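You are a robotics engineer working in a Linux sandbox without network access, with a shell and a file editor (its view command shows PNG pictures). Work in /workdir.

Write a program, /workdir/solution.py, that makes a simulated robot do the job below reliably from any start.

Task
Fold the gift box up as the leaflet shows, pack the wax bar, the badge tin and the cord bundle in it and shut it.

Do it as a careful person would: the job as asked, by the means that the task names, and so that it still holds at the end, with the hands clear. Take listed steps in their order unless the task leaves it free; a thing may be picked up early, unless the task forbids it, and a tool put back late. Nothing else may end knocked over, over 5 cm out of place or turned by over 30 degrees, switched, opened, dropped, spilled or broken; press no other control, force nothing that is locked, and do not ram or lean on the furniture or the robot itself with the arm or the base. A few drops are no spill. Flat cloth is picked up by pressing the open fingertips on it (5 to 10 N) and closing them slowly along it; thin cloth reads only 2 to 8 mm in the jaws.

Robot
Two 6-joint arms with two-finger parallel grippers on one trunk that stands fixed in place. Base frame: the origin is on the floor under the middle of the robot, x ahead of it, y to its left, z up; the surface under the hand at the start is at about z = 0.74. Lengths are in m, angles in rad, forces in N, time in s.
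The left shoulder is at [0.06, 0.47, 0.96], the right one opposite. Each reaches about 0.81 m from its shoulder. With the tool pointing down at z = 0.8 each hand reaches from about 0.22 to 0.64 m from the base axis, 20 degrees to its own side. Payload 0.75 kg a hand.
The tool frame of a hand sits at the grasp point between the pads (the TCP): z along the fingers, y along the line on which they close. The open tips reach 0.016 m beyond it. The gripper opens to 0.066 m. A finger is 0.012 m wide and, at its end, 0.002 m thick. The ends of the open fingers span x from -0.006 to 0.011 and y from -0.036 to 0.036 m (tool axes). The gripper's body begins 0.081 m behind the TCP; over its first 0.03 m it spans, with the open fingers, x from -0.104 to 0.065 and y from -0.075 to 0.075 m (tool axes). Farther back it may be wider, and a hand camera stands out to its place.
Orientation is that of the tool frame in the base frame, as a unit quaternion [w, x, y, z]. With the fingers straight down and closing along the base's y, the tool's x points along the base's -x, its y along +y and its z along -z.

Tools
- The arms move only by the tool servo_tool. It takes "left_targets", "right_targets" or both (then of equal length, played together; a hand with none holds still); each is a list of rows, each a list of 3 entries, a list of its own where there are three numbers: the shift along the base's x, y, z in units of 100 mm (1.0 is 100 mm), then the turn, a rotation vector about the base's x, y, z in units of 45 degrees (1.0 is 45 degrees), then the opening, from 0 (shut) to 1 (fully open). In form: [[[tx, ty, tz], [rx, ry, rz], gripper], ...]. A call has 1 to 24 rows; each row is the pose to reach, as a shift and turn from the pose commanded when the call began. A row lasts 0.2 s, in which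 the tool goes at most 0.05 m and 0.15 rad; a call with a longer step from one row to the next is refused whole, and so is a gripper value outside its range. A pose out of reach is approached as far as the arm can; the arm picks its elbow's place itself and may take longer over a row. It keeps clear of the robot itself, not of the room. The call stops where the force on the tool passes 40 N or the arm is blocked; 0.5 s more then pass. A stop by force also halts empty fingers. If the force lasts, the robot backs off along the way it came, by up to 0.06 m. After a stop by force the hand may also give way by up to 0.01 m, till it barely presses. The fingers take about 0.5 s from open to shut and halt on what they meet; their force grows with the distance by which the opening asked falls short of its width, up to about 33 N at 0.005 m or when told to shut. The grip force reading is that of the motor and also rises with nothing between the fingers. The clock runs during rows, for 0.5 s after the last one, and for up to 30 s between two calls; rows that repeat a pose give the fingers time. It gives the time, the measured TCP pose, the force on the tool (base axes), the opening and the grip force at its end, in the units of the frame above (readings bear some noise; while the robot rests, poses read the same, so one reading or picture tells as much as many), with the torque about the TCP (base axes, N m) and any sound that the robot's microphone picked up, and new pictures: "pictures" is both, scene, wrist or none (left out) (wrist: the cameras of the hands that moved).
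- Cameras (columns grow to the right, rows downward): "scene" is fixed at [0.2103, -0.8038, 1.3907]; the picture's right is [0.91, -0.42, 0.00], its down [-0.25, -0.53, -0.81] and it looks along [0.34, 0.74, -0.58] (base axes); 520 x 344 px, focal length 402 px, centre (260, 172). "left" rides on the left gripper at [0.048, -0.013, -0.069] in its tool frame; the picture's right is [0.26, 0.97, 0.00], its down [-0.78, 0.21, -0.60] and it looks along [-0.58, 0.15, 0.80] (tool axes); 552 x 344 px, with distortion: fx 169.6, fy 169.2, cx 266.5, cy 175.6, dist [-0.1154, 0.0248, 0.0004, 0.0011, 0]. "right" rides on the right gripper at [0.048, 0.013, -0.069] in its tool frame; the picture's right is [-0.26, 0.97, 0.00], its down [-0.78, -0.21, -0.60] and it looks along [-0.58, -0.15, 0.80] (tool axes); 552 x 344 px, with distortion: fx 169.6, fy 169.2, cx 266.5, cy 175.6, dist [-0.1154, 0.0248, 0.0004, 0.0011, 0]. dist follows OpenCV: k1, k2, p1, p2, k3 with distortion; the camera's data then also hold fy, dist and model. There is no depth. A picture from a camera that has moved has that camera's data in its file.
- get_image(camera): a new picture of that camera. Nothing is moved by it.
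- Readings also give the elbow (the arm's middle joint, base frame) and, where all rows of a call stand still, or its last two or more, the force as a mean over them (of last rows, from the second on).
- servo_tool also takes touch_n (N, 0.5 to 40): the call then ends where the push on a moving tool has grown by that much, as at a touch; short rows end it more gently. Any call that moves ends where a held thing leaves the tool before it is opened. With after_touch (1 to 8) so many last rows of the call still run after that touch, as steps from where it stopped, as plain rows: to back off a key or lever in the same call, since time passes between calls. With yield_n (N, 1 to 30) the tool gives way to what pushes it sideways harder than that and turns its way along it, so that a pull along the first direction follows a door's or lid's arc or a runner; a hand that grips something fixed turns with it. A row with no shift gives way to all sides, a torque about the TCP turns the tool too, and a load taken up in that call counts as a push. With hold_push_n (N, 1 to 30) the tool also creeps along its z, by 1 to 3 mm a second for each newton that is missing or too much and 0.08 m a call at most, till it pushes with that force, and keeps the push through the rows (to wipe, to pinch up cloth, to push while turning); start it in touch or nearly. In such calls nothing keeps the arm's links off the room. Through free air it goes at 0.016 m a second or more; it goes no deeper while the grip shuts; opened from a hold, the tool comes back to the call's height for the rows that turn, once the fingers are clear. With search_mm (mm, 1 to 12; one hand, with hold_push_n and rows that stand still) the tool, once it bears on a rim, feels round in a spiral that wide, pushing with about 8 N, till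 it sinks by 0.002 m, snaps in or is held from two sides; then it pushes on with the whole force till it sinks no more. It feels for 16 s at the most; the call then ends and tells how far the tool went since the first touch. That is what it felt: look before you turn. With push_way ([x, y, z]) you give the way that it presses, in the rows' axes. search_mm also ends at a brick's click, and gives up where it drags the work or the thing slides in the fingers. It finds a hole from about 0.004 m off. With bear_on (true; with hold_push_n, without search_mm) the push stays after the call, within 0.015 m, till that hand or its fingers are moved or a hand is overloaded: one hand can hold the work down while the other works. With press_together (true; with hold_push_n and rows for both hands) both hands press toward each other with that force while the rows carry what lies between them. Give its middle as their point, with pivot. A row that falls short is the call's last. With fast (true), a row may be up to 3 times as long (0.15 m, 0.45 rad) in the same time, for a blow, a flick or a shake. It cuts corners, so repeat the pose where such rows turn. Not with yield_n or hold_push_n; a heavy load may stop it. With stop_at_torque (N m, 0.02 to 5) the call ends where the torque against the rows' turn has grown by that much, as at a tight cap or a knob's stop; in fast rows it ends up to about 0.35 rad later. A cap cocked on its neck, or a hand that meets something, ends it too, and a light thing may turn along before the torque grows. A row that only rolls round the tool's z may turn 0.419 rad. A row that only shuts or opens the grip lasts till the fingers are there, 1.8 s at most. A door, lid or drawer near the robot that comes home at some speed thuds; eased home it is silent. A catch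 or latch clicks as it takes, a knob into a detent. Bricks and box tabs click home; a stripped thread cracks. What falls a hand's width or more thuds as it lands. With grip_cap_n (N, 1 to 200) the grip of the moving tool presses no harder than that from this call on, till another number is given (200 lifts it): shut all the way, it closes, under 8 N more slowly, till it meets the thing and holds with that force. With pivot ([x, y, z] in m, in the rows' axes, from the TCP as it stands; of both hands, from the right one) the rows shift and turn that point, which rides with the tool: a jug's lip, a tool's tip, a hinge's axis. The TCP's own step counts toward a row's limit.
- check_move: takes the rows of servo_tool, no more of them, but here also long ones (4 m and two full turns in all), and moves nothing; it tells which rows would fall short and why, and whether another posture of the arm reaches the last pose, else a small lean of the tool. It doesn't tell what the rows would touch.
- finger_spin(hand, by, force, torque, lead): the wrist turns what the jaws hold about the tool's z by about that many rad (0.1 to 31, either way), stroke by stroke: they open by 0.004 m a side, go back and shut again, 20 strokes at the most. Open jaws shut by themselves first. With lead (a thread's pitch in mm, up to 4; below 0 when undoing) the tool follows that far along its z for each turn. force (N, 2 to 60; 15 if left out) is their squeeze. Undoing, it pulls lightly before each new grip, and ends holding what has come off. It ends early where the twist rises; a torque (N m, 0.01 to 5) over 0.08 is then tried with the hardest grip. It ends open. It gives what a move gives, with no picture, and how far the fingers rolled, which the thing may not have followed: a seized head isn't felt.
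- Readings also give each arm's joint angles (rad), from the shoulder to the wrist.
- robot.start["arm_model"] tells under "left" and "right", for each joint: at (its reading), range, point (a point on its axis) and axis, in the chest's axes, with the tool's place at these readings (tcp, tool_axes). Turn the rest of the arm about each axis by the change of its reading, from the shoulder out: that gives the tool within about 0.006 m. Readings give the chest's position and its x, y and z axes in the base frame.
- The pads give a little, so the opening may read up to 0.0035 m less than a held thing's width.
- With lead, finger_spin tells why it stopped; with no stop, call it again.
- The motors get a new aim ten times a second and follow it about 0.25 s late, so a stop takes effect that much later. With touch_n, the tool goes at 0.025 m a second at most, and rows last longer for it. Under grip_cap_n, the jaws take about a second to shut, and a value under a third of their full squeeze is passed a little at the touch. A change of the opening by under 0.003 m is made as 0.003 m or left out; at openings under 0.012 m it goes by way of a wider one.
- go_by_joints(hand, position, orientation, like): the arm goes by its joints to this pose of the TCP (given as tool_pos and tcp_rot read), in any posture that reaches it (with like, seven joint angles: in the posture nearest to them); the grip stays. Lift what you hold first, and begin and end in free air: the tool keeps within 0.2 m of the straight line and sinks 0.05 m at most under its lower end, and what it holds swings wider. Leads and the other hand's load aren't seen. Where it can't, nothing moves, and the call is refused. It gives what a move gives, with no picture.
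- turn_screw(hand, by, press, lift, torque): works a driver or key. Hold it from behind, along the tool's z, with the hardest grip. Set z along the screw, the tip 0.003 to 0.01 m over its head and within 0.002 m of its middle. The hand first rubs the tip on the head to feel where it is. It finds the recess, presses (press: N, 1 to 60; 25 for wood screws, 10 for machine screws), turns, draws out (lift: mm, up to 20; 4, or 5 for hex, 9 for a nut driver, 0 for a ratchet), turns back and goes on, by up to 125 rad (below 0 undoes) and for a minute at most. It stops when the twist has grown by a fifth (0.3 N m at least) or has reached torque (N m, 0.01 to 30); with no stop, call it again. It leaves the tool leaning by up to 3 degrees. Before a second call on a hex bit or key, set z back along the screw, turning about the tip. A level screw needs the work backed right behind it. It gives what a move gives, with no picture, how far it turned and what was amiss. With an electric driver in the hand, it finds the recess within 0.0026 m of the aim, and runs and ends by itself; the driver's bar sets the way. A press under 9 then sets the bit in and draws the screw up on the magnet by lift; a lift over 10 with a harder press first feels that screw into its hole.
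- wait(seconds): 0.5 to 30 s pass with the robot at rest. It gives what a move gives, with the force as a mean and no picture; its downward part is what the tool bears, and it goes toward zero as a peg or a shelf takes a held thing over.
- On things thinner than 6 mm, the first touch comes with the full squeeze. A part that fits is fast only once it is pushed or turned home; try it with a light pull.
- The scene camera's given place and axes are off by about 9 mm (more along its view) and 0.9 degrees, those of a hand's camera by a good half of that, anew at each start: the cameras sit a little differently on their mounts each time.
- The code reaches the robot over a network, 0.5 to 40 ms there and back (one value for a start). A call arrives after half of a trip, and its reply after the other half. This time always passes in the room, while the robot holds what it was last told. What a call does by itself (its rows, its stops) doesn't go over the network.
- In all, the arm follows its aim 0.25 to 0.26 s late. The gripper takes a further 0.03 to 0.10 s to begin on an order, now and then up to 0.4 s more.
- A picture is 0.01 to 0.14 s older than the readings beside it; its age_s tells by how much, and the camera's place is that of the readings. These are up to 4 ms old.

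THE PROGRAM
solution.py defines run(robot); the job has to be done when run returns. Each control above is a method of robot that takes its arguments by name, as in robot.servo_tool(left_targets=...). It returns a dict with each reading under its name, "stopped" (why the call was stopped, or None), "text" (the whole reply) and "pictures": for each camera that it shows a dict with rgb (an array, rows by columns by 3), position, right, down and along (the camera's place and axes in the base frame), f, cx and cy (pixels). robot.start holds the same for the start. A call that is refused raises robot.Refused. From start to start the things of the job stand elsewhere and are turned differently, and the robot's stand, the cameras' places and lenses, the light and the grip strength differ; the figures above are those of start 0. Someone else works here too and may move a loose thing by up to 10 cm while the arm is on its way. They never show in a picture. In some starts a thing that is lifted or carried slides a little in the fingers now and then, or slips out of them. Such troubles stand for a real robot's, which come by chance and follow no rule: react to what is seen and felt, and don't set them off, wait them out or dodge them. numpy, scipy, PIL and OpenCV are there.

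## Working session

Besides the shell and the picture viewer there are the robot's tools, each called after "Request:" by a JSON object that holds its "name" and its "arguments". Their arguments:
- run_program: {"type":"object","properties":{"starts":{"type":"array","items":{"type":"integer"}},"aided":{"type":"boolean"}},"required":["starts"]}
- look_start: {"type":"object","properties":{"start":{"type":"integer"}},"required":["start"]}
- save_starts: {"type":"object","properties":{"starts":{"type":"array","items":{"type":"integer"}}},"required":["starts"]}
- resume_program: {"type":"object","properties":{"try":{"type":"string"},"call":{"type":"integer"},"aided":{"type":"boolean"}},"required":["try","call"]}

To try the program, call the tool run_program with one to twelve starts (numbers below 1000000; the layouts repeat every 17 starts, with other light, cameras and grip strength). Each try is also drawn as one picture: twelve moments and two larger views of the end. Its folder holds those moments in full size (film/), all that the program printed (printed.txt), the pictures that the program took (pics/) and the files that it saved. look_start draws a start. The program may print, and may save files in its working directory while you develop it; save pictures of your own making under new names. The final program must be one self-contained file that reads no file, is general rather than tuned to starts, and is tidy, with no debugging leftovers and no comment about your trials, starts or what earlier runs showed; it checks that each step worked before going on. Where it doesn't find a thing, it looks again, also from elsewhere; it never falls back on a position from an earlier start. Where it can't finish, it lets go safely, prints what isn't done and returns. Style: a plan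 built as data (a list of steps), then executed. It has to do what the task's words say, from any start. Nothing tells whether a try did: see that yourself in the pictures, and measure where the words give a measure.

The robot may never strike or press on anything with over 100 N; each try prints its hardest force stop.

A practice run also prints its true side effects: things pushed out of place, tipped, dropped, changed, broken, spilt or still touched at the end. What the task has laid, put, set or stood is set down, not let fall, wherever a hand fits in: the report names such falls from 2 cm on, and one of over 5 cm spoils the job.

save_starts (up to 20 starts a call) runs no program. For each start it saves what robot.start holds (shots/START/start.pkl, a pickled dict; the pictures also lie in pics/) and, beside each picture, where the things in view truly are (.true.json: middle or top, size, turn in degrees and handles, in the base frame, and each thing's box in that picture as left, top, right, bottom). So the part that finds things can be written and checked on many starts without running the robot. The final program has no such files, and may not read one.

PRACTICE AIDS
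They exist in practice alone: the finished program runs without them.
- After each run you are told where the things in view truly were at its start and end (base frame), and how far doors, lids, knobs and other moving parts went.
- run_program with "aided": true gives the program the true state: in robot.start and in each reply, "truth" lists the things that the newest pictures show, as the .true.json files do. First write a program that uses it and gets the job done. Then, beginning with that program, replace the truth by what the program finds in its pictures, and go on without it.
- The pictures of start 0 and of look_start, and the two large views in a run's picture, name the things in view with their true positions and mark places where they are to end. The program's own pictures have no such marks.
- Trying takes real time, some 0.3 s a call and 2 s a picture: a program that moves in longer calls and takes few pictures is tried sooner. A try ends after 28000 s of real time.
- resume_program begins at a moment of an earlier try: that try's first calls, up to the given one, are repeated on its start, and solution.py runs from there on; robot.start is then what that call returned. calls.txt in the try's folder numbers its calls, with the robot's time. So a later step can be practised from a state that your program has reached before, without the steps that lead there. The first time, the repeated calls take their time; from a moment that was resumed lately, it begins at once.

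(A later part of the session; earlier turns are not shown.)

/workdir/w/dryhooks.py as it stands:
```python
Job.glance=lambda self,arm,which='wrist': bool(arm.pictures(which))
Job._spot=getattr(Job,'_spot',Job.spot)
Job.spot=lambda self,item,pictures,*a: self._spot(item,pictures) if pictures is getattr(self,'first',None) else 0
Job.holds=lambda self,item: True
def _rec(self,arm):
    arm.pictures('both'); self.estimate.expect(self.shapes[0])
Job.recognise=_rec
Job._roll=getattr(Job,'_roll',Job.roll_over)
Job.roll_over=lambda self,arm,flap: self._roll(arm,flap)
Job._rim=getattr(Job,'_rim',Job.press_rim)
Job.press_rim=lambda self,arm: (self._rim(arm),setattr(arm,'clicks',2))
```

```bash
cd /workdir && sed -n '/== sides/,/== clear/p' runs/053_start1/log.txt | sed 's/\.follow//' | cut -c1-130 | sed -n '130,235p' | grep -v level_by
```

```text
#127 look r 81/3/3 moved[ 0.6  0.3 -0.2] err[-8.1 -2.1  0.3] s+=94(89)
#128 270s pry.approach r [-99 -2 7] L3 e[-1.8 -2.0 1.7] F[-0 -0 1] w65.9/0 | 357,-326,162 
#129 272s pry.approach r [-98 -0 4] L4 e[-0.3 -0.2 -1.2] F[1 0 2] w65.9/0 | 357,-326,162 
#130 274s pry.press r [-97 1 -1] L4 e[0.2 0.6 -3.0] F[-1 -2 16] w65.9/0 | 357,-326,162 
#131 274s pry.press r [-97 1 -1] L4 e[0.0 0.7 -3.2] F[-1 -1 22] w65.9/0 | 357,-326,162 
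#135 277s pry.bear r [-97 1 -1] L3 e[0.9 1.0 -2.8] F[-8 -5 19] w65.2/0 | 357,-326,162 
#136 278s pry.bear r [-96 1 -1] L3 e[1.1 1.2 -2.8] F[-8 -5 21] w64.8/0 | 357,-326,162 
#137 279s pry.bear r [-96 1 -1] L3 e[1.1 1.2 -2.8] F[-10 -7 25] w64.8/0 | 357,-326,162 
#138 280s pry r [-96 1 -1] L3 e[0.2 1.4 -2.7] F[-12 -5 25] w64.4/14 | 357,-326,162 
#139 284s pry r [-87 5 4] L10 e[8.0 4.9 -4.9] F[-5 -3 28] w51.8/0 | 350,-326,161 
#140 285s pry r [-87 5 5] L10 e[7.8 5.4 -4.4] F[-3 0 10] w54.4/0 | 350,-326,161 
#141 287s pry r [-94 1 69] L11 e[1.1 1.2 -0.8] F[-0 1 -4] w65.5/0 | 348,-325,162 
#142 288s look_at_flap.travel r [-83 1 78] L0 e[1.4 1.3 -1.8] F[6 2 0] w65.5/0 | 348,-325,162 
#143 look r 80/1/2 moved[-8.3 -0.1 -0.2] err[-7.4 -3.1  0.1] s+=94(89) s-=-1(0)
#144 290s pry r [-96 2 10] L4 e[1.4 1.6 -0.7] F[-0 -1 2] w65.5/0 | 348,-325,162 
#145 look r 82/3/1 moved[ 0.   0.5 -0.1] err[-7.4 -2.7  0. ] s+=93(89)
#146 293s pry.approach r [-95 3 3] L4 e[2.4 3.1 -1.5] F[2 1 2] w65.5/0 | 348,-325,162 
#147 295s pry.approach r [-99 -0 6] L3 e[-2.0 -0.4 0.8] F[-2 -0 2] w65.5/0 | 348,-325,162 
#148 296s pry.approach r [-98 1 5] L4 e[-0.3 1.3 0.3] F[-2 -1 2] w65.5/0 | 348,-325,162 
#149 298s pry.press r [-96 3 -1] L4 e[2.0 2.7 -2.9] F[-2 -1 18] w65.2/0 | 348,-325,162 
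#150 298s pry.press r [-96 3 -1] L4 e[1.8 2.7 -3.2] F[-2 -1 24] w65.2/0 | 348,-325,162 
#154 302s pry.bear r [-95 3 -1] L3 e[0.6 2.9 -2.7] F[-9 -3 19] w65.5/0 | 348,-325,162 
#155 302s pry.bear r [-95 3 -1] L3 e[0.6 2.9 -2.7] F[-10 -4 21] w65.5/0 | 348,-325,162 
#156 303s pry.bear r [-95 3 -1] L3 e[0.8 3.1 -2.7] F[-7 -2 25] w65.5/0 | 348,-325,162 
#157 309s pry r [-94 3 -1] L3 e[0.6 3.3 -2.9] F[-8 -3 23] w65.2/14 | 347,-325,162 
#158 312s pry r [-87 5 5] L10 e[6.8 4.8 -5.0] F[-7 -5 22] w51.8/0 | 345,-325,161 
#159 313s pry.bear r [-87 5 5] L10 e[7.3 4.6 -5.0] F[-7 -4 22] w51.1/0 | 345,-325,161 
#160 314s pry r [-87 5 5] L10 e[7.0 4.5 -4.5] F[-5 -3 6] w52.2/0 | 345,-325,161 
#161 316s pry r [-95 -2 70] L11 e[-1.1 -1.7 0.6] F[1 0 -4] w65.9/0 | 342,-324,162 
#162 317s look_at_flap.travel r [-84 -3 82] L0 e[0.7 -3.0 1.7] F[5 2 0] w65.9/0 | 342,-324,162 
#163 look r 81/1/1 moved[-4.7  2.2 -0.3] err[-6.1 -1.5 -0.3] s+=93(89) s-=-2(0)
#164 320s pry r [-97 -0 11] L4 e[0.2 -0.5 0.5] F[-1 -1 2] w65.9/0 | 342,-324,162 
#165 look r 80/1/1 moved[-1.  -0.  -0.1] err[-7.1 -1.6 -0.3] s+=93(89)
#166 322s pry.approach r [-97 0 5] L4 e[0.3 0.4 0.6] F[-1 -2 2] w65.9/0 | 342,-324,162 
#167 324s pry.press r [-96 2 -1] L4 e[1.6 1.6 -3.0] F[-1 -2 18] w65.5/0 | 342,-324,162 
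#168 324s pry.press r [-96 2 -1] L4 e[1.5 1.7 -3.1] F[0 -2 22] w65.5/0 | 342,-324,162 
#172 327s pry.bear r [-95 2 -1] L3 e[0.6 2.0 -2.5] F[-9 -4 15] w65.5/0 | 342,-324,161 
#173 328s pry.bear r [-95 2 -1] L3 e[0.8 2.2 -2.5] F[-9 -4 23] w65.5/0 | 342,-324,161 
#174 334s pry r [-94 2 -1] L3 e[0.8 2.3 -2.7] F[-8 -3 23] w65.2/13 | 342,-324,161 
#175 337s pry r [-92 4 6] L10 e[2.2 4.0 -3.8] F[-10 -7 21] w63.0/14 | 340,-323,161 s-=16
#176 338s pry.bear r [-92 4 6] L10 e[2.3 4.1 -3.6] F[-12 -7 24] w63.0/14 | 339,-323,161 
#177 344s wait r [-91 5 6] L10 e[3.1 4.7 -3.5] F[-9 -5 24] w63.0/14 | 339,-323,161 
#178 346s pry r [-91 5 10] L18 e[2.4 4.9 -4.0] F[-8 -5 27] w61.9/14 | 339,-323,161 s-=26
#179 351s wait r [-90 5 10] L18 e[2.8 5.0 -4.1] F[-8 -6 25] w61.9/13 | 338,-323,161 
#180 354s pry r [-89 5 14] L26 e[1.8 5.0 -4.0] F[-7 -1 27] w60.8/13 | 338,-323,161 s-=36
#181 359s wait r [-84 7 11] L26 e[6.4 6.6 -7.2] F[-4 -1 24] w49.0/0 | 333,-322,160 s+=89 s-=15
#182 361s pry r [-84 7 12] L26 e[6.6 6.6 -5.8] F[-2 0 6] w50.8/0 | 331,-322,161 
#183 363s pry r [-91 -1 77] L27 e[-0.4 -1.4 -0.8] F[2 1 -4] w65.9/0 | 329,-321,161 
#184 365s look_at_flap.travel r [-86 -1 80] L0 e[-1.0 -1.1 -0.3] F[4 4 1] w65.9/0 | 329,-321,161 
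#185 look r 77/2/4 moved[-12.4   3.8  -0.7] err[-6.5 -0.8  0. ] s+=93(89) s-=13(15)
#186 367s pry r [-99 -0 20] L0 e[-0.5 -0.4 0.7] F[-2 -1 2] w65.9/0 | 329,-321,161 
#187 look r 79/1/1 moved[-0.4  0.1  0. ] err[-6.9 -0.7  0. ] s+=92(89)
#188 369s pry.approach r [-99 1 8] L0 e[-0.8 0.7 1.3] F[-1 -0 2] w65.9/0 | 329,-321,161 
#189 371s pry.approach r [-99 1 7] L0 e[-0.3 0.7 0.3] F[-1 -1 2] w65.9/0 | 329,-321,161 
#190 372s pry.press r [-96 2 0] L0 e[2.0 2.5 -2.7] F[-3 -2 20] w65.9/0 | 329,-321,161 
#191 373s pry.press r [-96 3 0] L0 e[2.1 2.6 -2.8] F[-3 -2 22] w65.5/0 | 329,-320,161 
#192 374s pry.bear r [-96 3 0] L0 e[2.1 2.7 -2.8] F[-4 -3 23] w65.5/0 | 329,-320,161 
#193 375s pry r [-94 3 0] L0 e[0.7 3.2 -2.6] F[-7 -2 16] w54.7/10 | 324,-320,161 s-=17
#194 378s pry r [-91 5 5] L9 e[3.0 5.2 -3.8] F[-8 -3 12] w52.9/4 | 322,-319,160 s-=28
#195 378s pry.bear r [-91 5 5] L9 e[3.0 5.2 -3.7] F[-6 -2 18] w52.9/3 | 322,-319,160 
#196 379s pry.bear r [-91 5 5] L9 e[3.0 5.2 -3.8] F[-9 -3 22] w52.9/4 | 321,-319,160 
#197 380s pry.bear r [-91 5 5] L9 e[3.1 5.3 -3.8] F[-8 -4 23] w52.9/3 | 321,-319,160 
#198 381s pry r [-91 6 5] L9 e[3.1 5.6 -3.4] F[-4 -1 8] w55.4/0 | 320,-319,161 s-=22
#199 383s pry r [-92 -1 67] L10 e[1.3 -0.6 -1.9] F[0 -0 -4] w65.9/0 | 318,-318,161 s-=16
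#200 384s look_at_flap.travel r [-84 0 79] L0 e[0.3 0.4 -0.8] F[5 3 0] w65.9/0 | 318,-318,161 
#201 look r 79/1/2 moved[-10.1   2.4  -0.1] err[-6.1 -1.3 -0. ] s+=92(89) s-=14(16)
#202 387s pry r [-99 -1 22] L0 e[-0.8 -0.9 1.3] F[-0 -3 2] w65.9/0 | 318,-318,161 
#203 look r 78/1/1 moved[-0.2  0.3 -0. ] err[-6.3 -1.1 -0.1] s+=92(89)
#204 389s pry.approach r [-98 -0 8] L0 e[0.3 -0.0 1.4] F[-1 -1 2] w65.9/0 | 318,-318,161 
#205 390s pry.press r [-95 3 1] L0 e[3.0 2.8 -2.5] F[-2 -2 22] w65.5/0 | 318,-318,161 
#206 391s pry.bear r [-95 3 1] L0 e[3.0 2.8 -2.5] F[-4 -2 24] w65.5/0 | 318,-318,161 
#207 393s pry r [-93 3 1] L0 e[0.8 3.2 -2.2] F[-7 -3 11] w55.4/9 | 314,-317,161 s-=19
#208 395s pry r [-90 5 5] L9 e[3.2 5.2 -3.5] F[-6 -4 8] w53.3/3 | 311,-317,160 s-=30
#209 396s pry.bear r [-89 5 5] L9 e[3.3 5.2 -3.4] F[-6 -2 12] w53.3/3 | 311,-317,160 
#210 396s pry.bear r [-89 5 5] L9 e[3.6 5.2 -3.6] F[-10 -4 17] w53.3/3 | 310,-317,160 
#211 397s pry.bear r [-89 5 5] L9 e[3.8 5.3 -3.8] F[-7 -3 21] w53.3/2 | 310,-317,160 
#212 398s pry.bear r [-89 6 5] L9 e[4.0 5.5 -3.9] F[-11 -5 25] w53.3/3 | 310,-317,160 
#213 399s pry r [-89 6 5] L9 e[3.7 5.7 -3.4] F[-5 -2 10] w55.4/0 | 309,-317,160 s-=26
#214 401s pry r [-91 0 68] L10 e[1.3 0.1 -1.3] F[0 1 -4] w65.9/0 | 307,-316,161 be+=-15 s-=16
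#215 402s look_at_flap.travel r [-84 1 81] L0 e[0.4 0.5 1.5] F[5 3 0] w65.9/0 | 307,-316,161 
#216 look r 79/1/2 moved[-10.3   2.   -0.3] err[-5.6 -1.  -0.4] s+=92(89)
#217 405s pry r [-97 0 19] L0 e[1.0 0.1 -1.6] F[-1 -1 2] w65.9/0 | 307,-316,161 
#218 look r 82/1/1 moved[ 0.1  0.8 -0.1] err[-5.5 -0.3 -0.4] 
#219 407s pry.approach r [-97 1 6] L0 e[0.5 1.1 -1.1] F[-2 -1 2] w65.9/0 | 307,-316,161 
#220 409s pry.approach r [-97 1 7] L0 e[0.4 1.3 0.4] F[-1 -1 2] w65.9/0 | 307,-316,161 
#221 410s pry.press r [-96 3 1] L0 e[1.9 2.9 -2.4] F[-2 -1 21] w65.5/0 | 307,-316,161 
#222 411s pry.press r [-96 3 1] L1 e[2.1 3.0 -2.5] F[-2 -0 22] w65.2/0 | 307,-316,161 
#223 412s pry r [-93 3 1] L0 e[1.4 3.5 -2.1] F[-4 -1 10] w52.9/5 | 302,-314,160 be+=-8 s-=18
#224 414s pry r [-91 3 1] L1 e[2.8 3.4 -1.9] F[-4 -2 3] w55.4/0 | 301,-313,160 be+=-7 s-=16
#225 415s pry r [-95 -1 63] L0 e[-0.6 -1.3 -0.1] F[0 1 -4] w65.9/0 | 300,-313,161 
#226 416s look_at_flap.travel r [-95 -2 69] L0 e[-1.3 -1.8 0.3] F[-0 0 -3] w65.9/0 | 300,-313,161 
#227 417s look_at_flap.travel r [-85 -0 81] L0 e[-0.9 -0.4 1.0] F[-4 -2 -2] w65.9/0 | 300,-313,161 
#228 look r 81/0/1 moved[-5.8  4.   0.1] err[-4.3  0.8 -0.3] be+=-16(-7)
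#229 419s pry r [-96 1 20] L0 e[2.3 1.1 -0.6] F[-1 -1 2] w65.9/0 | 300,-313,161 
#230 look r 81/1/0 moved[ 0.1 -0.3 -0. ] err[-4.3  0.5 -0.3] be+=-16(-7)
#231 422s pry.approach r [-96 1 6] L0 e[2.3 1.4 -0.7] F[-1 -1 2] w65.9/0 | 300,-313,161 
#232 423s pry.approach r [-97 2 6] L0 e[0.5 1.6 -0.5] F[0 1 2] w65.9/0 | 301,-313,161 
```

```bash
cd /workdir && cat src/e_track.py
```

```text
# ---------------------------------------------------------------- tracking the box

class Outline:
    """Where a camera (posed in the box frame) should see card against the bare table."""

    def __init__(self, picture, camera, box, angles, chosen=slice(None)):
        poses = panel_poses(angles)
        stack = np.array(list(poses.values()))[EDGE_PANEL[chosen]]
        R, eye, back = stack[:, :3, :3], camera[:3, 3], inv(camera)
        middle = np.einsum('nij,nj->ni', R, EDGE_POINT[chosen]) + stack[:, :3, 3]
        outward = np.einsum('nij,nj->ni', R, EDGE_NORMAL[chosen])
        tangent = np.cross(R[:, :, 2], outward)
        across = unit(np.cross(tangent, middle - eye))
        across *= np.where(np.sum(across * outward, 1) < 0, -1, 1)[:, None]
        face = R[:, :, 2] * np.sign(np.sum(across * R[:, :, 2], 1))[:, None]
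        self.points = middle + CARD / 2 * np.where(EDGE_CREASED[chosen, None], across, face)
        self.moves = EDGE_MOVES[chosen]
        self.picture, self.back, self.poses = picture, back, poses
        self.pixels = self.project(self.points)
        way = (self.project(self.points + 0.1 * tangent) - self.pixels) / 0.1
        self.weight = np.minimum(np.linalg.norm(way, axis=1) / 0.8, 1) if picture.name != 'scene' else np.ones(len(way))
        self.normal = unit(way)[:, ::-1] * (1, -1)
        self.normal *= np.sign(np.sum(self.normal * (self.project(self.points + across) - self.pixels), 1))[:, None]
        rays = middle - eye
        far = np.linalg.norm(rays, axis=1)
        behind = apply(box, eye + rays * eye[2] / np.maximum(-rays[:, 2:], 1e-3))
        self.free = picture.shows(apply(back, self.points), 4) & (far > 70) & (abs(behind[:, :2] - TABLE_MIDDLE) < TABLE_HALF).all(1)
        pixel = far[:, None] / picture.focal[0]
        for gap in (0.5 + 1.5 * pixel, 0.5 + 4 * pixel):
            self.free &= np.isinf(first_hit(poses, eye, self.points + across * gap))

    def project(self, points):
        return self.picture.project(apply(self.back, points))

    def agreement(self, gap=3.0):
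        """For each point, from 1 (card inside and table outside) to -1 (the picture contradicts it)."""
        inside, outside = self.pixels - gap * self.normal, self.pixels + gap * self.normal
        card, table, lit = self.picture.card, self.picture.table, self.picture.lit
        wrong = np.maximum(sample(table, inside) * sample(lit, inside), sample(card, outside) * sample(lit, outside))
        return self.free * self.weight * (sample(card, inside) * sample(table, outside) - wrong)

    def match(self, reach):
        """How far along its normal each point's edge lies in the picture, and where one was found."""
        offsets = np.arange(-np.max(reach), np.max(reach) + 0.01, 0.5)
        n = self.normal[:, None]
        grid = self.pixels[:, None] + n * offsets[:, None]
        picture = self.picture
        step = sample(picture.bluish, grid + n) - sample(picture.bluish, grid - n)
        score = step * (sample(picture.card, grid - 3 * n) > 0.5) * (sample(picture.table, grid + 3 * n) > 0.5)
        score *= abs(offsets) <= np.reshape(reach, (-1, 1))
        best = np.argmax(score * (1 - 0.4 * abs(offsets) / offsets[-1]), 1)
        near = np.maximum(score - 0.6 * score.max(1, keepdims=True), 0) * (abs(offsets - offsets[best, None]) < 1.6)
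        return near @ offsets / np.maximum(near.sum(1), 1e-6), self.free & (score.max(1) > 8) & (near.sum(1) > 0)

    def slopes(self):
        """Pixels along the normals for a turn and a shift of the whole box, and for a turn of each crease."""
        pull = np.stack([np.sum((self.project(self.points + 0.01 * e) - self.pixels) * self.normal, 1) / 0.01
                         for e in np.eye(3)], 1)
        columns = []
        for name in CREASES:
            panel, T = PANELS[name], self.poses[name]
            columns.append(np.cross(self.points - apply(T, panel.point), pull) @ (T[:3, :3] @ panel.axis))
        return np.hstack([np.radians(np.cross(self.points, pull)), pull, np.radians(np.array(columns).T) * self.moves])


class Estimate:
    """A Kalman filter over the box's place, its creases, and the errors of the joints and cameras."""

    JOINTS = {'left': slice(4, 10), 'right': slice(10, 16)}
    CAMERAS = {'scene': slice(16, 22), 'left': slice(22, 28), 'right': slice(28, 34)}
    FOLDS = slice(34, None)
    JITTER = vec(0.15, 0.15, 0.15, 0.5, 0.5, 0.5)
    locked = ()

    def __init__(self, mounts):
        self.mounts = mounts
        self.x = np.r_[0, 0, 0, TABLE_Z, np.zeros(30 + len(CREASES))]
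        joints, hand = (0.3, 0.5, 0.5, 1.5, 1.8, 1.8), (0.4, 0.4, 0.4, 0.3, 0.3, 0.3)
        spread = np.r_[20, 20, 5, 1.5, joints, joints, 0.7, 0.7, 0.7, 7, 7, 7, hand, hand, [0.1] * len(CREASES)]
        self.P = np.diag(spread ** 2)

    @property
    def box(self):
        return flat_pose(*self.x[:4])

    @property
    def angles(self):
        return dict(zip(CREASES, self.x[self.FOLDS]))

    @property
    def loose(self):
        """The bent creases that nothing holds."""
        return [name for name, angle in self.angles.items() if abs(angle) > 5 and name not in self.locked]

    def offsets(self, side):
        return self.x[self.JOINTS[side]]

    def spread(self, crease):
        i = self.FOLDS.start + CREASES.index(crease)
        return np.sqrt(self.P[i, i])

    def reset(self, i, value, spread):
        self.x[i] = value
        self.P[i, :] = self.P[:, i] = 0
        self.P[i, i] = spread ** 2

    def expect_box(self, box, shift, turn):
        for i, (value, spread) in enumerate(((box[0, 3], shift), (box[1, 3], shift), (yaw_of(box), turn))):
            self.reset(i, value, spread)

    def expect_crease(self, crease, angle, spread):
        self.reset(self.FOLDS.start + CREASES.index(crease), angle, spread)

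    def expect(self, shape):
        """A shape gives some creases an angle and a spread each."""
        for crease, (angle, spread) in shape.items():
            self.expect_crease(crease, angle, spread)

    def lock(self, angles):
        self.locked = (*self.locked, *angles)
        for crease, angle in angles.items():
            self.expect_crease(crease, angle, 0.1)

    def loosen(self):
        """Allow for small moves of the box, its bent creases and the joints since the last look."""
        joints = [0.03, 0.04, 0.04, 0.12, 0.12, 0.12]
        creases = [0.3 * (name in self.loose) for name in CREASES]
        self.P += np.diag(np.r_[0.8, 0.8, 0.25, 0, joints, joints, np.zeros(18), creases] ** 2)

    def camera(self, picture, x=None):
        """The true pose of the camera that took a picture."""
        x = self.x if x is None else x
        error = x[self.CAMERAS[picture.name]]
        if picture.name == 'scene':
            return pose(rot(error[:3]) @ picture.read_pose[:3, :3], picture.read_pose[:3, 3] + error[3:])
        tool = tool_at(picture.name, picture.joints + x[self.JOINTS[picture.name]])
        R = rot(error[:3])
        return tool @ pose(R, TIP - R @ TIP + error[3:]) @ self.mounts[picture.name]

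    def view(self, picture, u):
        """The camera's pose in the box frame; u is the state followed by this one picture's own error."""
        return inv(flat_pose(*u[:4])) @ self.camera(picture, u) @ pose(rot(u[-6:-3]), u[-3:])

    def outline(self, picture, u, chosen=slice(None)):
        return Outline(picture, self.view(picture, u), flat_pose(*u[:4]), dict(zip(CREASES, u[self.FOLDS])), chosen)

    def slopes(self, picture, u, outline):
        """Pixels along the outline's normals for a change of each entry of u."""
        H = np.zeros((6 + len(CREASES), len(u)))
        H[6:, self.FOLDS.start:-6] = np.eye(len(CREASES))
        here = self.view(picture, u)
        used = np.r_[0:4, self.JOINTS.get(picture.name, slice(0, 0)), self.CAMERAS[picture.name], -6:0]
        for i in used:
            move = here @ inv(self.view(picture, u + 0.01 * np.eye(len(u))[i]))
            H[:6, i] = np.r_[rotvec(move), move[:3, 3]] / 0.01
        return outline.slopes() @ H

    def scan(self, picture, u, crease, spread):
        """The angle of a doubtful crease at which the outline agrees best with the picture."""
        i = self.FOLDS.start + CREASES.index(crease)
        chosen = EDGE_MOVES[:, CREASES.index(crease)]
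        angles = np.arange(max(u[i] - 4 * spread, -60 if 'ear' in crease else 0), u[i] + 3 * spread, 2.0)
        scores = [self.outline(picture, u + (a - u[i]) * np.eye(len(u))[i], chosen).agreement().sum()
                  - 0.5 * ((a - u[i]) / spread) ** 2 for a in angles]
        return angles[np.argmax(scores)] if max(scores) > 3 else u[i]

    def fit(self, picture):
        """The state that explains a picture best, its covariance, and how many outline points agree and disagree."""
        prior = np.r_[self.x, np.zeros(6)]
        P = block_diag(self.P, np.diag(self.JITTER ** 2))
        known, u = np.linalg.inv(P), prior.copy()
        doubtful = [name for name in CREASES if self.spread(name) > 6]
        firm = ~EDGE_MOVES[:, [CREASES.index(name) for name in doubtful]].any(1)
        for turn, limit in enumerate((40, 26, 14, 7, 4, 5, 3, 2.5)):
            if turn == 5:
                for name in doubtful:
                    u[self.FOLDS.start + CREASES.index(name)] = self.scan(picture, u, name, self.spread(name))
            outline = self.outline(picture, u)
            J = self.slopes(picture, u, outline)
            reach = np.minimum(2.5 + 3.5 * np.sqrt(np.sum((J @ P) * J, 1)), limit)
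            gaps, found = outline.match(reach)
            found &= firm | (turn >= 5)
            J, gaps, step = J[found], gaps[found], np.zeros(len(u))
            for soft in (max(limit / 2, 1.0), max(limit / 4, 0.8), max(limit / 6, 0.6)):
                weight = outline.weight[found] / (1 + ((gaps - J @ step) / soft) ** 2) / 1.2 ** 2
                information = known + (J.T * weight) @ J
                step = np.linalg.solve(information, (J.T * weight) @ gaps + known @ (prior - u))
            u += step
        agreement = self.outline(picture, u).agreement()
        surprise = (u - prior) @ known @ (u - prior)
        return u[:-6], np.linalg.inv(information)[:-6, :-6], agreement.clip(0).sum(), -agreement.clip(None, 0).sum(), surprise

    def update(self, picture, strictness):
        """Take a picture in if it shows the box about where it is thought to be; gives how well it agrees."""
        x, P, right, wrong, surprise = self.fit(picture)
        score = right - 3 * wrong - 10 - strictness * max(surprise - 20, 0)
        if score > 0:
            self.x, self.P = x, P
        return score if score > 0 or wrong > 15 or surprise > 20 else 0

    def search(self, pictures, shift, turn):
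        """Places within so much of the expected one, best first, where the box would cover card and no table."""
        points = card_points(self.angles, 9)[::8]
        steps = np.arange(-shift, shift + 1, 14.0)
        shifts = np.array([(dx, dy, 0) for dx in steps for dy in steps])
        views = [(p, inv(self.camera(p)), p.card - 1.5 * p.table) for p in pictures]
        found = []
        for yaw in self.x[2] + np.arange(-turn, turn + 1, 6.0):
            places = apply(flat_pose(*self.x[:2], yaw, self.x[3]), points) + shifts[:, None]
            score = np.zeros(len(shifts))
            for picture, back, plane in views:
                seen = apply(back, places)
                score += np.sum(sample(plane, picture.project(seen), 0) * picture.shows(seen, 0), 1)
            found.append((score.max(), *(self.x[:2] + shifts[score.argmax(), :2]), yaw))
        return [flat_pose(*place) for _, *place in sorted(found, reverse=True)[:4]]
```

```bash
cd /workdir && ls -t w | head -60 | tr '\n' ' '; cat src/d_kin.py; cat src/c_cam.py
```

```text
e1.py tc.sh t53.py dry.txt p5.py t52.py t51.py t50.py p4.py dryhooks.py p3.py p2.py p1.py acts.py t41.py all.py ctx.sh e.py v.png v.py a.png t40.py b.png refit.py dry.py t30.py t23.py t22.py t21.py ed.py lg.sh t20.py show.py dev.py t17.py t16.py t15.py t14.py gen10.py fake0.py t13.py t12.py t11.py t10.py t9.py t7.py t8.py t6.py cal.pkl t5.py t4.py t3.py t2.py t1.py f2.py mont.py f1.py r2.py r1.py cam.py # ---------------------------------------------------------------- arm kinematics

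UPPER_ARM, ELBOW_OFFSET, FOREARM, HAND = 305.8, 11.23, 300.0, 199.7
JOINT_RANGE = np.degrees([[-3.05, 3.05], [-1.815, 1.2217], [0.035, 3.1], [-3.05, 3.05], [-1.83, 2.199], [-3.05, 3.05]])

STIFFNESS = vec(250, 330, 250, 60, 65, 40)  # N m / rad
FRICTION = vec(0.23, 0.67, 0.48, 0.17, 0.13, 0.31)  # by so much a moving joint trails its command
SAG = np.array([[0, 0, 0], [0.86, 0.6, 0.2], [0, 0.57, 0], [0, 0, 0.41], [0, 0, 0.36], [0, 0, 0]])  # per level link


def shoulder_of(side):
    return vec(60, 470 if side == 'left' else -470, 960)


def joints_for(side, tool, near=None):
    """Joint angles for a tool pose (the wrist posture nearest to `near`), or None out of reach."""
    wrist = tool[:3, 3] - HAND * tool[:3, 2] - shoulder_of(side)
    distance = np.linalg.norm(wrist)
    if distance >= UPPER_ARM + FOREARM:
        return None
    bend = np.degrees(np.arccos((distance ** 2 - UPPER_ARM ** 2 - FOREARM ** 2) / (2 * UPPER_ARM * FOREARM)))
    inner = np.degrees(np.arcsin(FOREARM * np.sin(np.radians(bend)) / distance))
    q1 = np.degrees(np.arctan2(wrist[1], wrist[0]))
    q2 = np.degrees(np.arccos(wrist[2] / distance)) - inner - ELBOW_OFFSET
    q3 = bend + ELBOW_OFFSET
    R = (rot(Z, q1) @ rot(Y, q2 + q3)).T @ tool[:3, :3]
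    q4, q5, q6 = np.degrees([np.arctan2(R[1, 2], R[0, 2]), np.arccos(np.clip(R[2, 2], -1, 1)),
                             np.arctan2(R[2, 1], -R[2, 0])])
    s = -1 if side == 'left' else 1
    options = [vec(s * q1, q2, q3, s * q4, q5, s * q6), vec(s * q1, q2, q3, s * q4 + 180, -q5, s * q6 + 180)]
    if near is None:
        return options[0]
    options = [near + wrap(q - near) for q in options]
    return min(options, key=lambda q: np.abs(q - near).sum())


def joint_margin(q):
    return -90.0 if q is None else np.min(np.minimum(q - JOINT_RANGE[:, 0], JOINT_RANGE[:, 1] - q))


def arm_links(side, q):
    """At these joint angles: each joint's axis, a point on each axis, and the tool's pose."""
    s = -1 if side == 'left' else 1
    swing = rot(Z, s * q[0])
    forearm = swing @ rot(Y, q[1] + q[2])
    bent = forearm @ rot(Z, s * q[3]) @ rot(Y, q[4])
    shoulder = shoulder_of(side)
    elbow = shoulder + UPPER_ARM * (swing @ rot(Y, q[1] + ELBOW_OFFSET))[:, 2]
    wrist = elbow + FOREARM * forearm[:, 2]
    axes = np.array([s * Z, swing[:, 1], swing[:, 1], s * forearm[:, 2], bent[:, 1], s * bent[:, 2]])
    points = np.array([shoulder, shoulder, elbow, wrist, wrist, wrist])
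    return axes, points, pose(bent @ rot(Z, s * q[5]), wrist + HAND * bent[:, 2])


def tool_at(side, q):
    return arm_links(side, q)[2]


def give(side, q, push):
    """How far the joints give way under the arm's weight and a push of the fingertips (N)."""
    axes, points, tool = arm_links(side, q)
    links = unit(np.array([points[2] - points[1], points[3] - points[2], tool[:3, 2]]))
    sag = np.sum(SAG * (axes @ np.cross(links, -Z).T), 1)
    torque = np.sum(axes * np.cross((apply(tool, TIP) - points) / 1000, push), 1)
    return sag - np.degrees(torque / STIFFNESS)
# ---------------------------------------------------------------- pictures

class Picture:
    """A camera picture with its lens, and the colour planes that the fits use."""

    def __init__(self, name, data, joints=None):
        self.name, self.joints = name, joints
        self.rgb = np.asarray(data['rgb'])
        self.size = vec(*self.rgb.shape[1::-1])
        self.focal = vec(data['f'], data.get('fy', data['f']))
        self.centre = vec(data['cx'], data['cy'])
        self.dist = vec(*data.get('dist', (0, 0, 0, 0, 0)))
        axes = orthonormal(np.array([data['right'], data['down'], data['along']], float).T)
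        self.read_pose = pose(axes, 1000 * vec(*data['position']))
        smooth = cv2.GaussianBlur(self.rgb.astype(np.float32), (0, 0), 0.7) + 8
        self.value = smooth.max(2) - 8
        robot = smooth[(self.value > 15) & (self.value < max(60, np.percentile(self.value, 3)))]
        self.colour = smooth / np.median(robot / robot[:, 1:2], 0)  # white balance on the robot's grey
        red, blue = self.colour[..., 0], self.colour[..., 2]
        warmth = np.log(red / blue)
        self.card = np.clip((warmth - 0.08) / 0.08, 0, 1) * (self.value > 35)
        self.table = np.clip((-warmth - 0.08) / 0.08, 0, 1) * (self.value > 35)
        self.lit = 1.0 * (self.value > 0.4 * np.percentile(self.value, 70))
        self.bluish = blue - 0.72 * red

    def project(self, points):
        """Pixels of points given in the camera's frame."""
        xy = points[..., :2] / np.maximum(points[..., 2:], 1.0)
        x, y = xy[..., 0], xy[..., 1]
        k1, k2, p1, p2, k3 = self.dist
        r2 = x * x + y * y
        gain = 1 + r2 * (k1 + r2 * (k2 + r2 * k3))
        bent = np.stack([x * gain + 2 * p1 * x * y + p2 * (r2 + 2 * x * x),
                         y * gain + p1 * (r2 + 2 * y * y) + 2 * p2 * x * y], -1)
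        return self.centre + self.focal * bent

    def rays(self, pixels):
        """Rays through pixels, in the camera's frame."""
        K = np.array([[self.focal[0], 0, self.centre[0]], [0, self.focal[1], self.centre[1]], [0, 0, 1]])
        flat = np.asarray(pixels, float).reshape(-1, 1, 2)
        stop = (cv2.TERM_CRITERIA_COUNT, 30, 0)
        xy = cv2.undistortPointsIter(flat, K, self.dist, None, None, stop)[:, 0]
        return np.c_[xy, np.ones(len(xy))]

    def shows(self, points, margin=3.0):
        """Which points, given in the camera's frame, lie in the field of view."""
        pixels = self.project(points)
        ahead = np.linalg.norm(points[..., :2], axis=-1) < 3 * points[..., 2] - 30
        return ahead & np.all((pixels > margin) & (pixels < self.size - 1 - margin), -1)


def sample(plane, pixels, order=1):
    return map_coordinates(plane, [pixels[..., 1], pixels[..., 0]], order=order, mode='nearest')


def gauss_newton(residual, start, prior, spread, rounds=3, soft=0.6):
    """Robust least squares with a normal prior; gives the solution and its covariance."""
    x = np.array(start, float)
    for _ in range(rounds):
        r = residual(x)
        J = np.stack([(residual(x + 0.01 * e) - r) / 0.01 for e in np.eye(len(x))], 1)
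        weight = 1 / (1 + (r / soft) ** 2)
        H = (J.T * weight) @ J + np.diag(1 / spread ** 2)
        x -= np.linalg.solve(H, (J.T * weight) @ r + (x - prior) / spread ** 2)
    return x, np.linalg.inv(H)


# ---------------------------------------------------------------- hand and eye

TIP = vec(2.5, 0, 16.0)


def nominal_mount(side):
    s = 1 if side == 'right' else -1
    axes = np.array([[-0.256 * s, 0.9666, 0], [-0.775, -0.2055 * s, -0.598], [-0.578, -0.1535 * s, 0.802]])
    return pose(orthonormal(axes.T), (48.0, 12.6 * s, -69.5))


def finger_outline(width):
    """Points on the fingertips' outline as the hand camera sees it, and their tangents (tool frame)."""
    near, far = vec(7.3, 0, 16), vec(-2.3, 0, 16)
    strut, pad = vec(0.209, 0.413, -1), vec(-0.346, 0.091, -1)
    lines = [(near + 2.2 * Y, strut, np.arange(3, 26, 2.0), 1),
             (near, far - near, vec(0.25, 0.4, 0.6, 0.75), -1),
             (far, pad, np.arange(3, 36, 3.0), -1)]
    points = np.vstack([start + np.outer(ts, way) for start, way, ts, _ in lines]) + width / 2 * Y
    tangents = np.vstack([np.tile(sign * way, (len(ts), 1)) for _, way, ts, sign in lines])
    return np.vstack([points, points * (1, -1, 1)]), unit(np.vstack([tangents, tangents * (-1, 1, -1)]))


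def fit_mount(side, shots):
    """The camera's pose in the tool frame, from (picture, opening) pairs that show the fingertips."""
    nominal = nominal_mount(side)

    def mount(x):
        return pose(rot(x[:3]) @ nominal[:3, :3], nominal[:3, 3] + x[3:])

    def look(x, picture, width):
        points, tangents = finger_outline(width)
        back = inv(mount(x))
        uv = picture.project(apply(back, points))
        way = unit(picture.project(apply(back, points + 0.1 * tangents)) - uv)
        return uv, way[:, ::-1] * (1, -1)

    x = np.zeros(6)
    for reach in (24, 16, 10, 6, 4, 2):
        offsets = np.arange(-reach, reach + 0.01, 0.25)
        found = []
        for picture, width in shots:
            uv, normal = look(x, picture, width)
            n = normal[:, None]
            grid = uv[:, None] + n * offsets[:, None]
            inside, outside = sample(picture.value, grid - n), sample(picture.value, grid + n)
            score = (outside - inside) * (sample(picture.value, grid - 2.5 * n) < 90)
            found.append((uv + normal * offsets[score.argmax(1), None], normal, score.max(1) > 15))

        def residual(x):
            return np.concatenate([np.sum((look(x, *shot)[0] - uv) * normal, 1)[good] / 0.3
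                                   for shot, (uv, normal, good) in zip(shots, found)])

        x, _ = gauss_newton(residual, x, np.zeros(6), vec(0.5, 0.5, 0.5, 4, 4, 5), soft=max(reach / 1.5, 1.5))
    fitted = np.sum(abs(residual(x)) < 3) / sum(len(good) for _, _, good in found)
    return mount(x), fitted
```

```bash
cd /workdir && cat w/refit.py | head -40; cat w/dev.py | head -30; cat w/dry.py; cat w/ed.py
```

```text
# refit.py RUN n+cam ... : refit logged looks with the present tracker (priors as logged, with overrides)
exec(open('/workdir/w/dev.py').read())
log=loadlog(sys.argv[1]); ims=[]
for a in sys.argv[3:]:
    for e in log:
        if e['n']==int(a[:-1]) and e['name'][0]==a[-1]:
            est=estimate_of(e); est.x,est.P=e['x0'].copy(),e['P0'].copy(); exec(sys.argv[2])
            f=est.fit(e['pic']); est.x,est.P=f[:2]
            print(a,np.round(f[2:]),{n:(round(v),round(e['ang'].get(n,0)),round(est.spread(n),1)) for n,v in est.angles.items() if abs(v)>3})
            im=drawfit(est,e['pic'],1.1); cv2.putText(im,a,(4,14),0,.5,(0,255,255),1); ims.append(im); break
grid(ims,2)
import glob,pickle,sys,os
for f in sorted(glob.glob('/workdir/src/[a-e]_*.py')): exec(open(f).read())
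np.set_printoptions(precision=1,suppress=True,linewidth=200)
SH={'back wall':'back','right back ear':'back ear+','left back ear':'back ear-','lid':'lid','right side':'side+','left side':'side-','right lid wing':'wing+','left lid wing':'wing-','front wall':'front','right front ear':'front ear+','left front ear':'front ear-','wall top':'rim','inner wall':'inner','lid flap':'flap'}
def rundir(n): return '/workdir/runs/'+n if '_' in str(n) else sorted(glob.glob('/workdir/runs/*'))[-1] if n=='L' else glob.glob(f'/workdir/runs/{int(n):03d}_*')[0]
def loadlog(n):
    d=rundir(n); log=pickle.load(open(d+'/log.pkl','rb'))
    for e in log:
        for c,p in e['pictures'].items(): p['rgb']=cv2.imread(d+'/'+p['file'])[...,::-1].copy()
    return log
def toolpose(e,h):
    q=e[h+'_tcp_rot']; return pose(Rotation.from_quat([*q[1:],q[0]]).as_matrix(),1000*np.array(e[h+'_tool_pos']))
def truebox(e):
    T={t['name']:t for t in e['truth']}; b=T['gift box']; yaw=b['yaw']
    a=T.get('gift box inner wall'); c=T.get('gift box lid') or T.get('gift box back wall')
    if a and c:
        d=np.array(c['pivot'])-a['pivot']; y2=np.degrees(np.arctan2(d[1],d[0]))-90
        if abs(wrap(y2-yaw))<.8 and np.linalg.norm(d[:2])>.15: yaw=y2
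    return flat_pose(b['centre'][0]*1e3,b['centre'][1]*1e3,yaw),{SH[n[9:]]:t['now'] for n,t in T.items() if n[9:] in SH}
def drawbox(pic,cam,angles,sc=1.5,f=None):
    im=cv2.resize(pic.rgb[...,::-1],None,fx=sc,fy=sc,interpolation=cv2.INTER_CUBIC); P=panel_poses(angles)
    for n,p in PANELS.items():
        pts=np.vstack([c+np.outer(np.linspace(0,1,30),e) for c,e in zip(p.corners,p.edges)]); pts=apply(P[n],np.c_[pts,np.full(len(pts),CARD/2)])
        vis=first_hit(P,cam[:3,3],pts)>.97; q=apply(inv(cam),pts); uv=pic.project(q)
        for u in uv[vis&(q[:,2]>10)&pic.shows(q,0)]: im[int((u[1]+.5)*sc),int((u[0]+.5)*sc)]=(255,255,0)
    if f:
        for u,r in zip(f['target'],f['r']): cv2.circle(im,tuple(((u+.5)*sc).astype(int)),1,(0,255,0) if abs(r)<1 else (0,0,255),-1)
    return im
def grid(ims,cols,name='/workdir/w/a.png'):
    H=max(i.shape[0] for i in ims);W=max(i.shape[1] for i in ims)
import sys,pickle,os
os.chdir('/workdir'); exec(open('solution.py').read())
class Fake:
    dry=True
    class Refused(Exception): pass
    def __init__(s,i):
        s.start=pickle.load(open(f'shots/{i}/start.pkl','rb')); s.t=0; s.w={'left':66,'right':66}; s.job=None
        s.q={h:np.degrees(np.delete(s.start[h+'_joint angles'],2)) for h in s.w}; s.cmd={h:tool_at(h,s.q[h]) for h in s.w}
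    def attach(s,job):
        s.job=job
        for h,a in job.arms.items(): s.cmd[h]=a.sent; s.q[h]=a.joints
        exec(open('/workdir/w/dryhooks.py').read(),globals())
    def reply(s,pics={}):
        d={'text':'','stopped':None,'t':s.t,'pictures':pics}
        for h in s.w:
            a=s.job and s.job.arms[h]; q=a.aim_joints if a else s.q[h]
            d.update({h+'_joint angles':np.insert(np.radians(q),2,0),h+'_tool_pos':tool_at(h,q)[:3,3]/1e3,h+'_ft_force':-a.push if a else [0,0,0],h+'_gripper_width':max(s.w[h],2.5)/1e3,h+'_grip_force':12,h+'_moment':[0,0,0] if not a else np.cross(unit(a.estimate.box[:3,3]-a.tool[:3,3]),Z)})
        return d
    def go_by_joints(s,hand,position,orientation):
        s.cmd[hand]=pose(Rotation.from_quat([*orientation[1:],orientation[0]]).as_matrix(),1e3*vec(*position)); s.t+=1.3; return s.reply()
    def servo_tool(s,pictures='none',**k):
        pics={}
        for h in s.w:
            if h+'_targets' not in k: continue
            rows=k[h+'_targets']; assert 1<=len(rows)<=24; C=last=s.cmd[h]
            for sh,tu,g in rows:
                T=pose(rot(45*vec(*tu))@C[:3,:3],C[:3,3]+100*vec(*sh))
                assert np.linalg.norm((T-last)[:3,3])<50 and np.linalg.norm(rotvec(T@inv(last)))<8.55,('row too long',(T-last)[:3,3],rotvec(T@inv(last)))
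                last=T; s.w[h]=g*65.9; check(s,h,T)
            s.cmd[h]=last; s.t+=.2*len(rows)+.5
            if pictures in('wrist','both'): pics[h]=s.start['pictures'][h]
            if pictures in('scene','both'): pics['scene']=s.start['pictures']['scene']
        return s.reply(pics)
    def wait(s,seconds): s.t+=seconds; return s.reply()
    def check_move(s,**k): return {'text':''}
def boxpts(x,y,z): return [(a,b,c) for a in np.linspace(*x,3) for b in np.linspace(*y,3) for c in z]
BODY=np.array(boxpts((-28,28),(-75,75),(-72,-95))+boxpts((35,65),(-30,30),(-60,-88))+boxpts((-104,-35),(-28,28),(-80,-130))+boxpts((-30,30),(-30,30),(-160,-200,-230)))
worst={}
def check(s,h,T):
    P=apply(T,BODY); o='left' if h=='right' else 'right'; tag=sys._getframe(2); 
    for what,v in (('table',P[:,2].min()-740),('slab',np.maximum(P[:,0]-185,P[:,2]-830).min()),('other',np.linalg.norm(P[:,None]-apply(s.cmd[o],BODY),axis=2).min()-25),('leaflet',(680+.35*(P[:,2]-740)-P[:,0]+1e3*(P[:,1]>170)).min())):
        if v<8 and v<worst.get((what,D.spy.n),99): worst[what,D.spy.n]=round(v)
for i in sys.argv[1:]:
    worst.clear(); run(Fake(int(i))); print('close:',worst)
def edit(path):
    global s,P
    P='/workdir/'+path; s=open(P).read()
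def save(): open(P,'w').write(s)
def swap(start,end,new):
    global s
    a=s.index(start); b=s.index(end,a) if end else len(s); s=s[:a]+new+s[b:]; save()
def rep(a,b):
    global s
    assert a in s,a
    s=s.replace(a,b); save()
```

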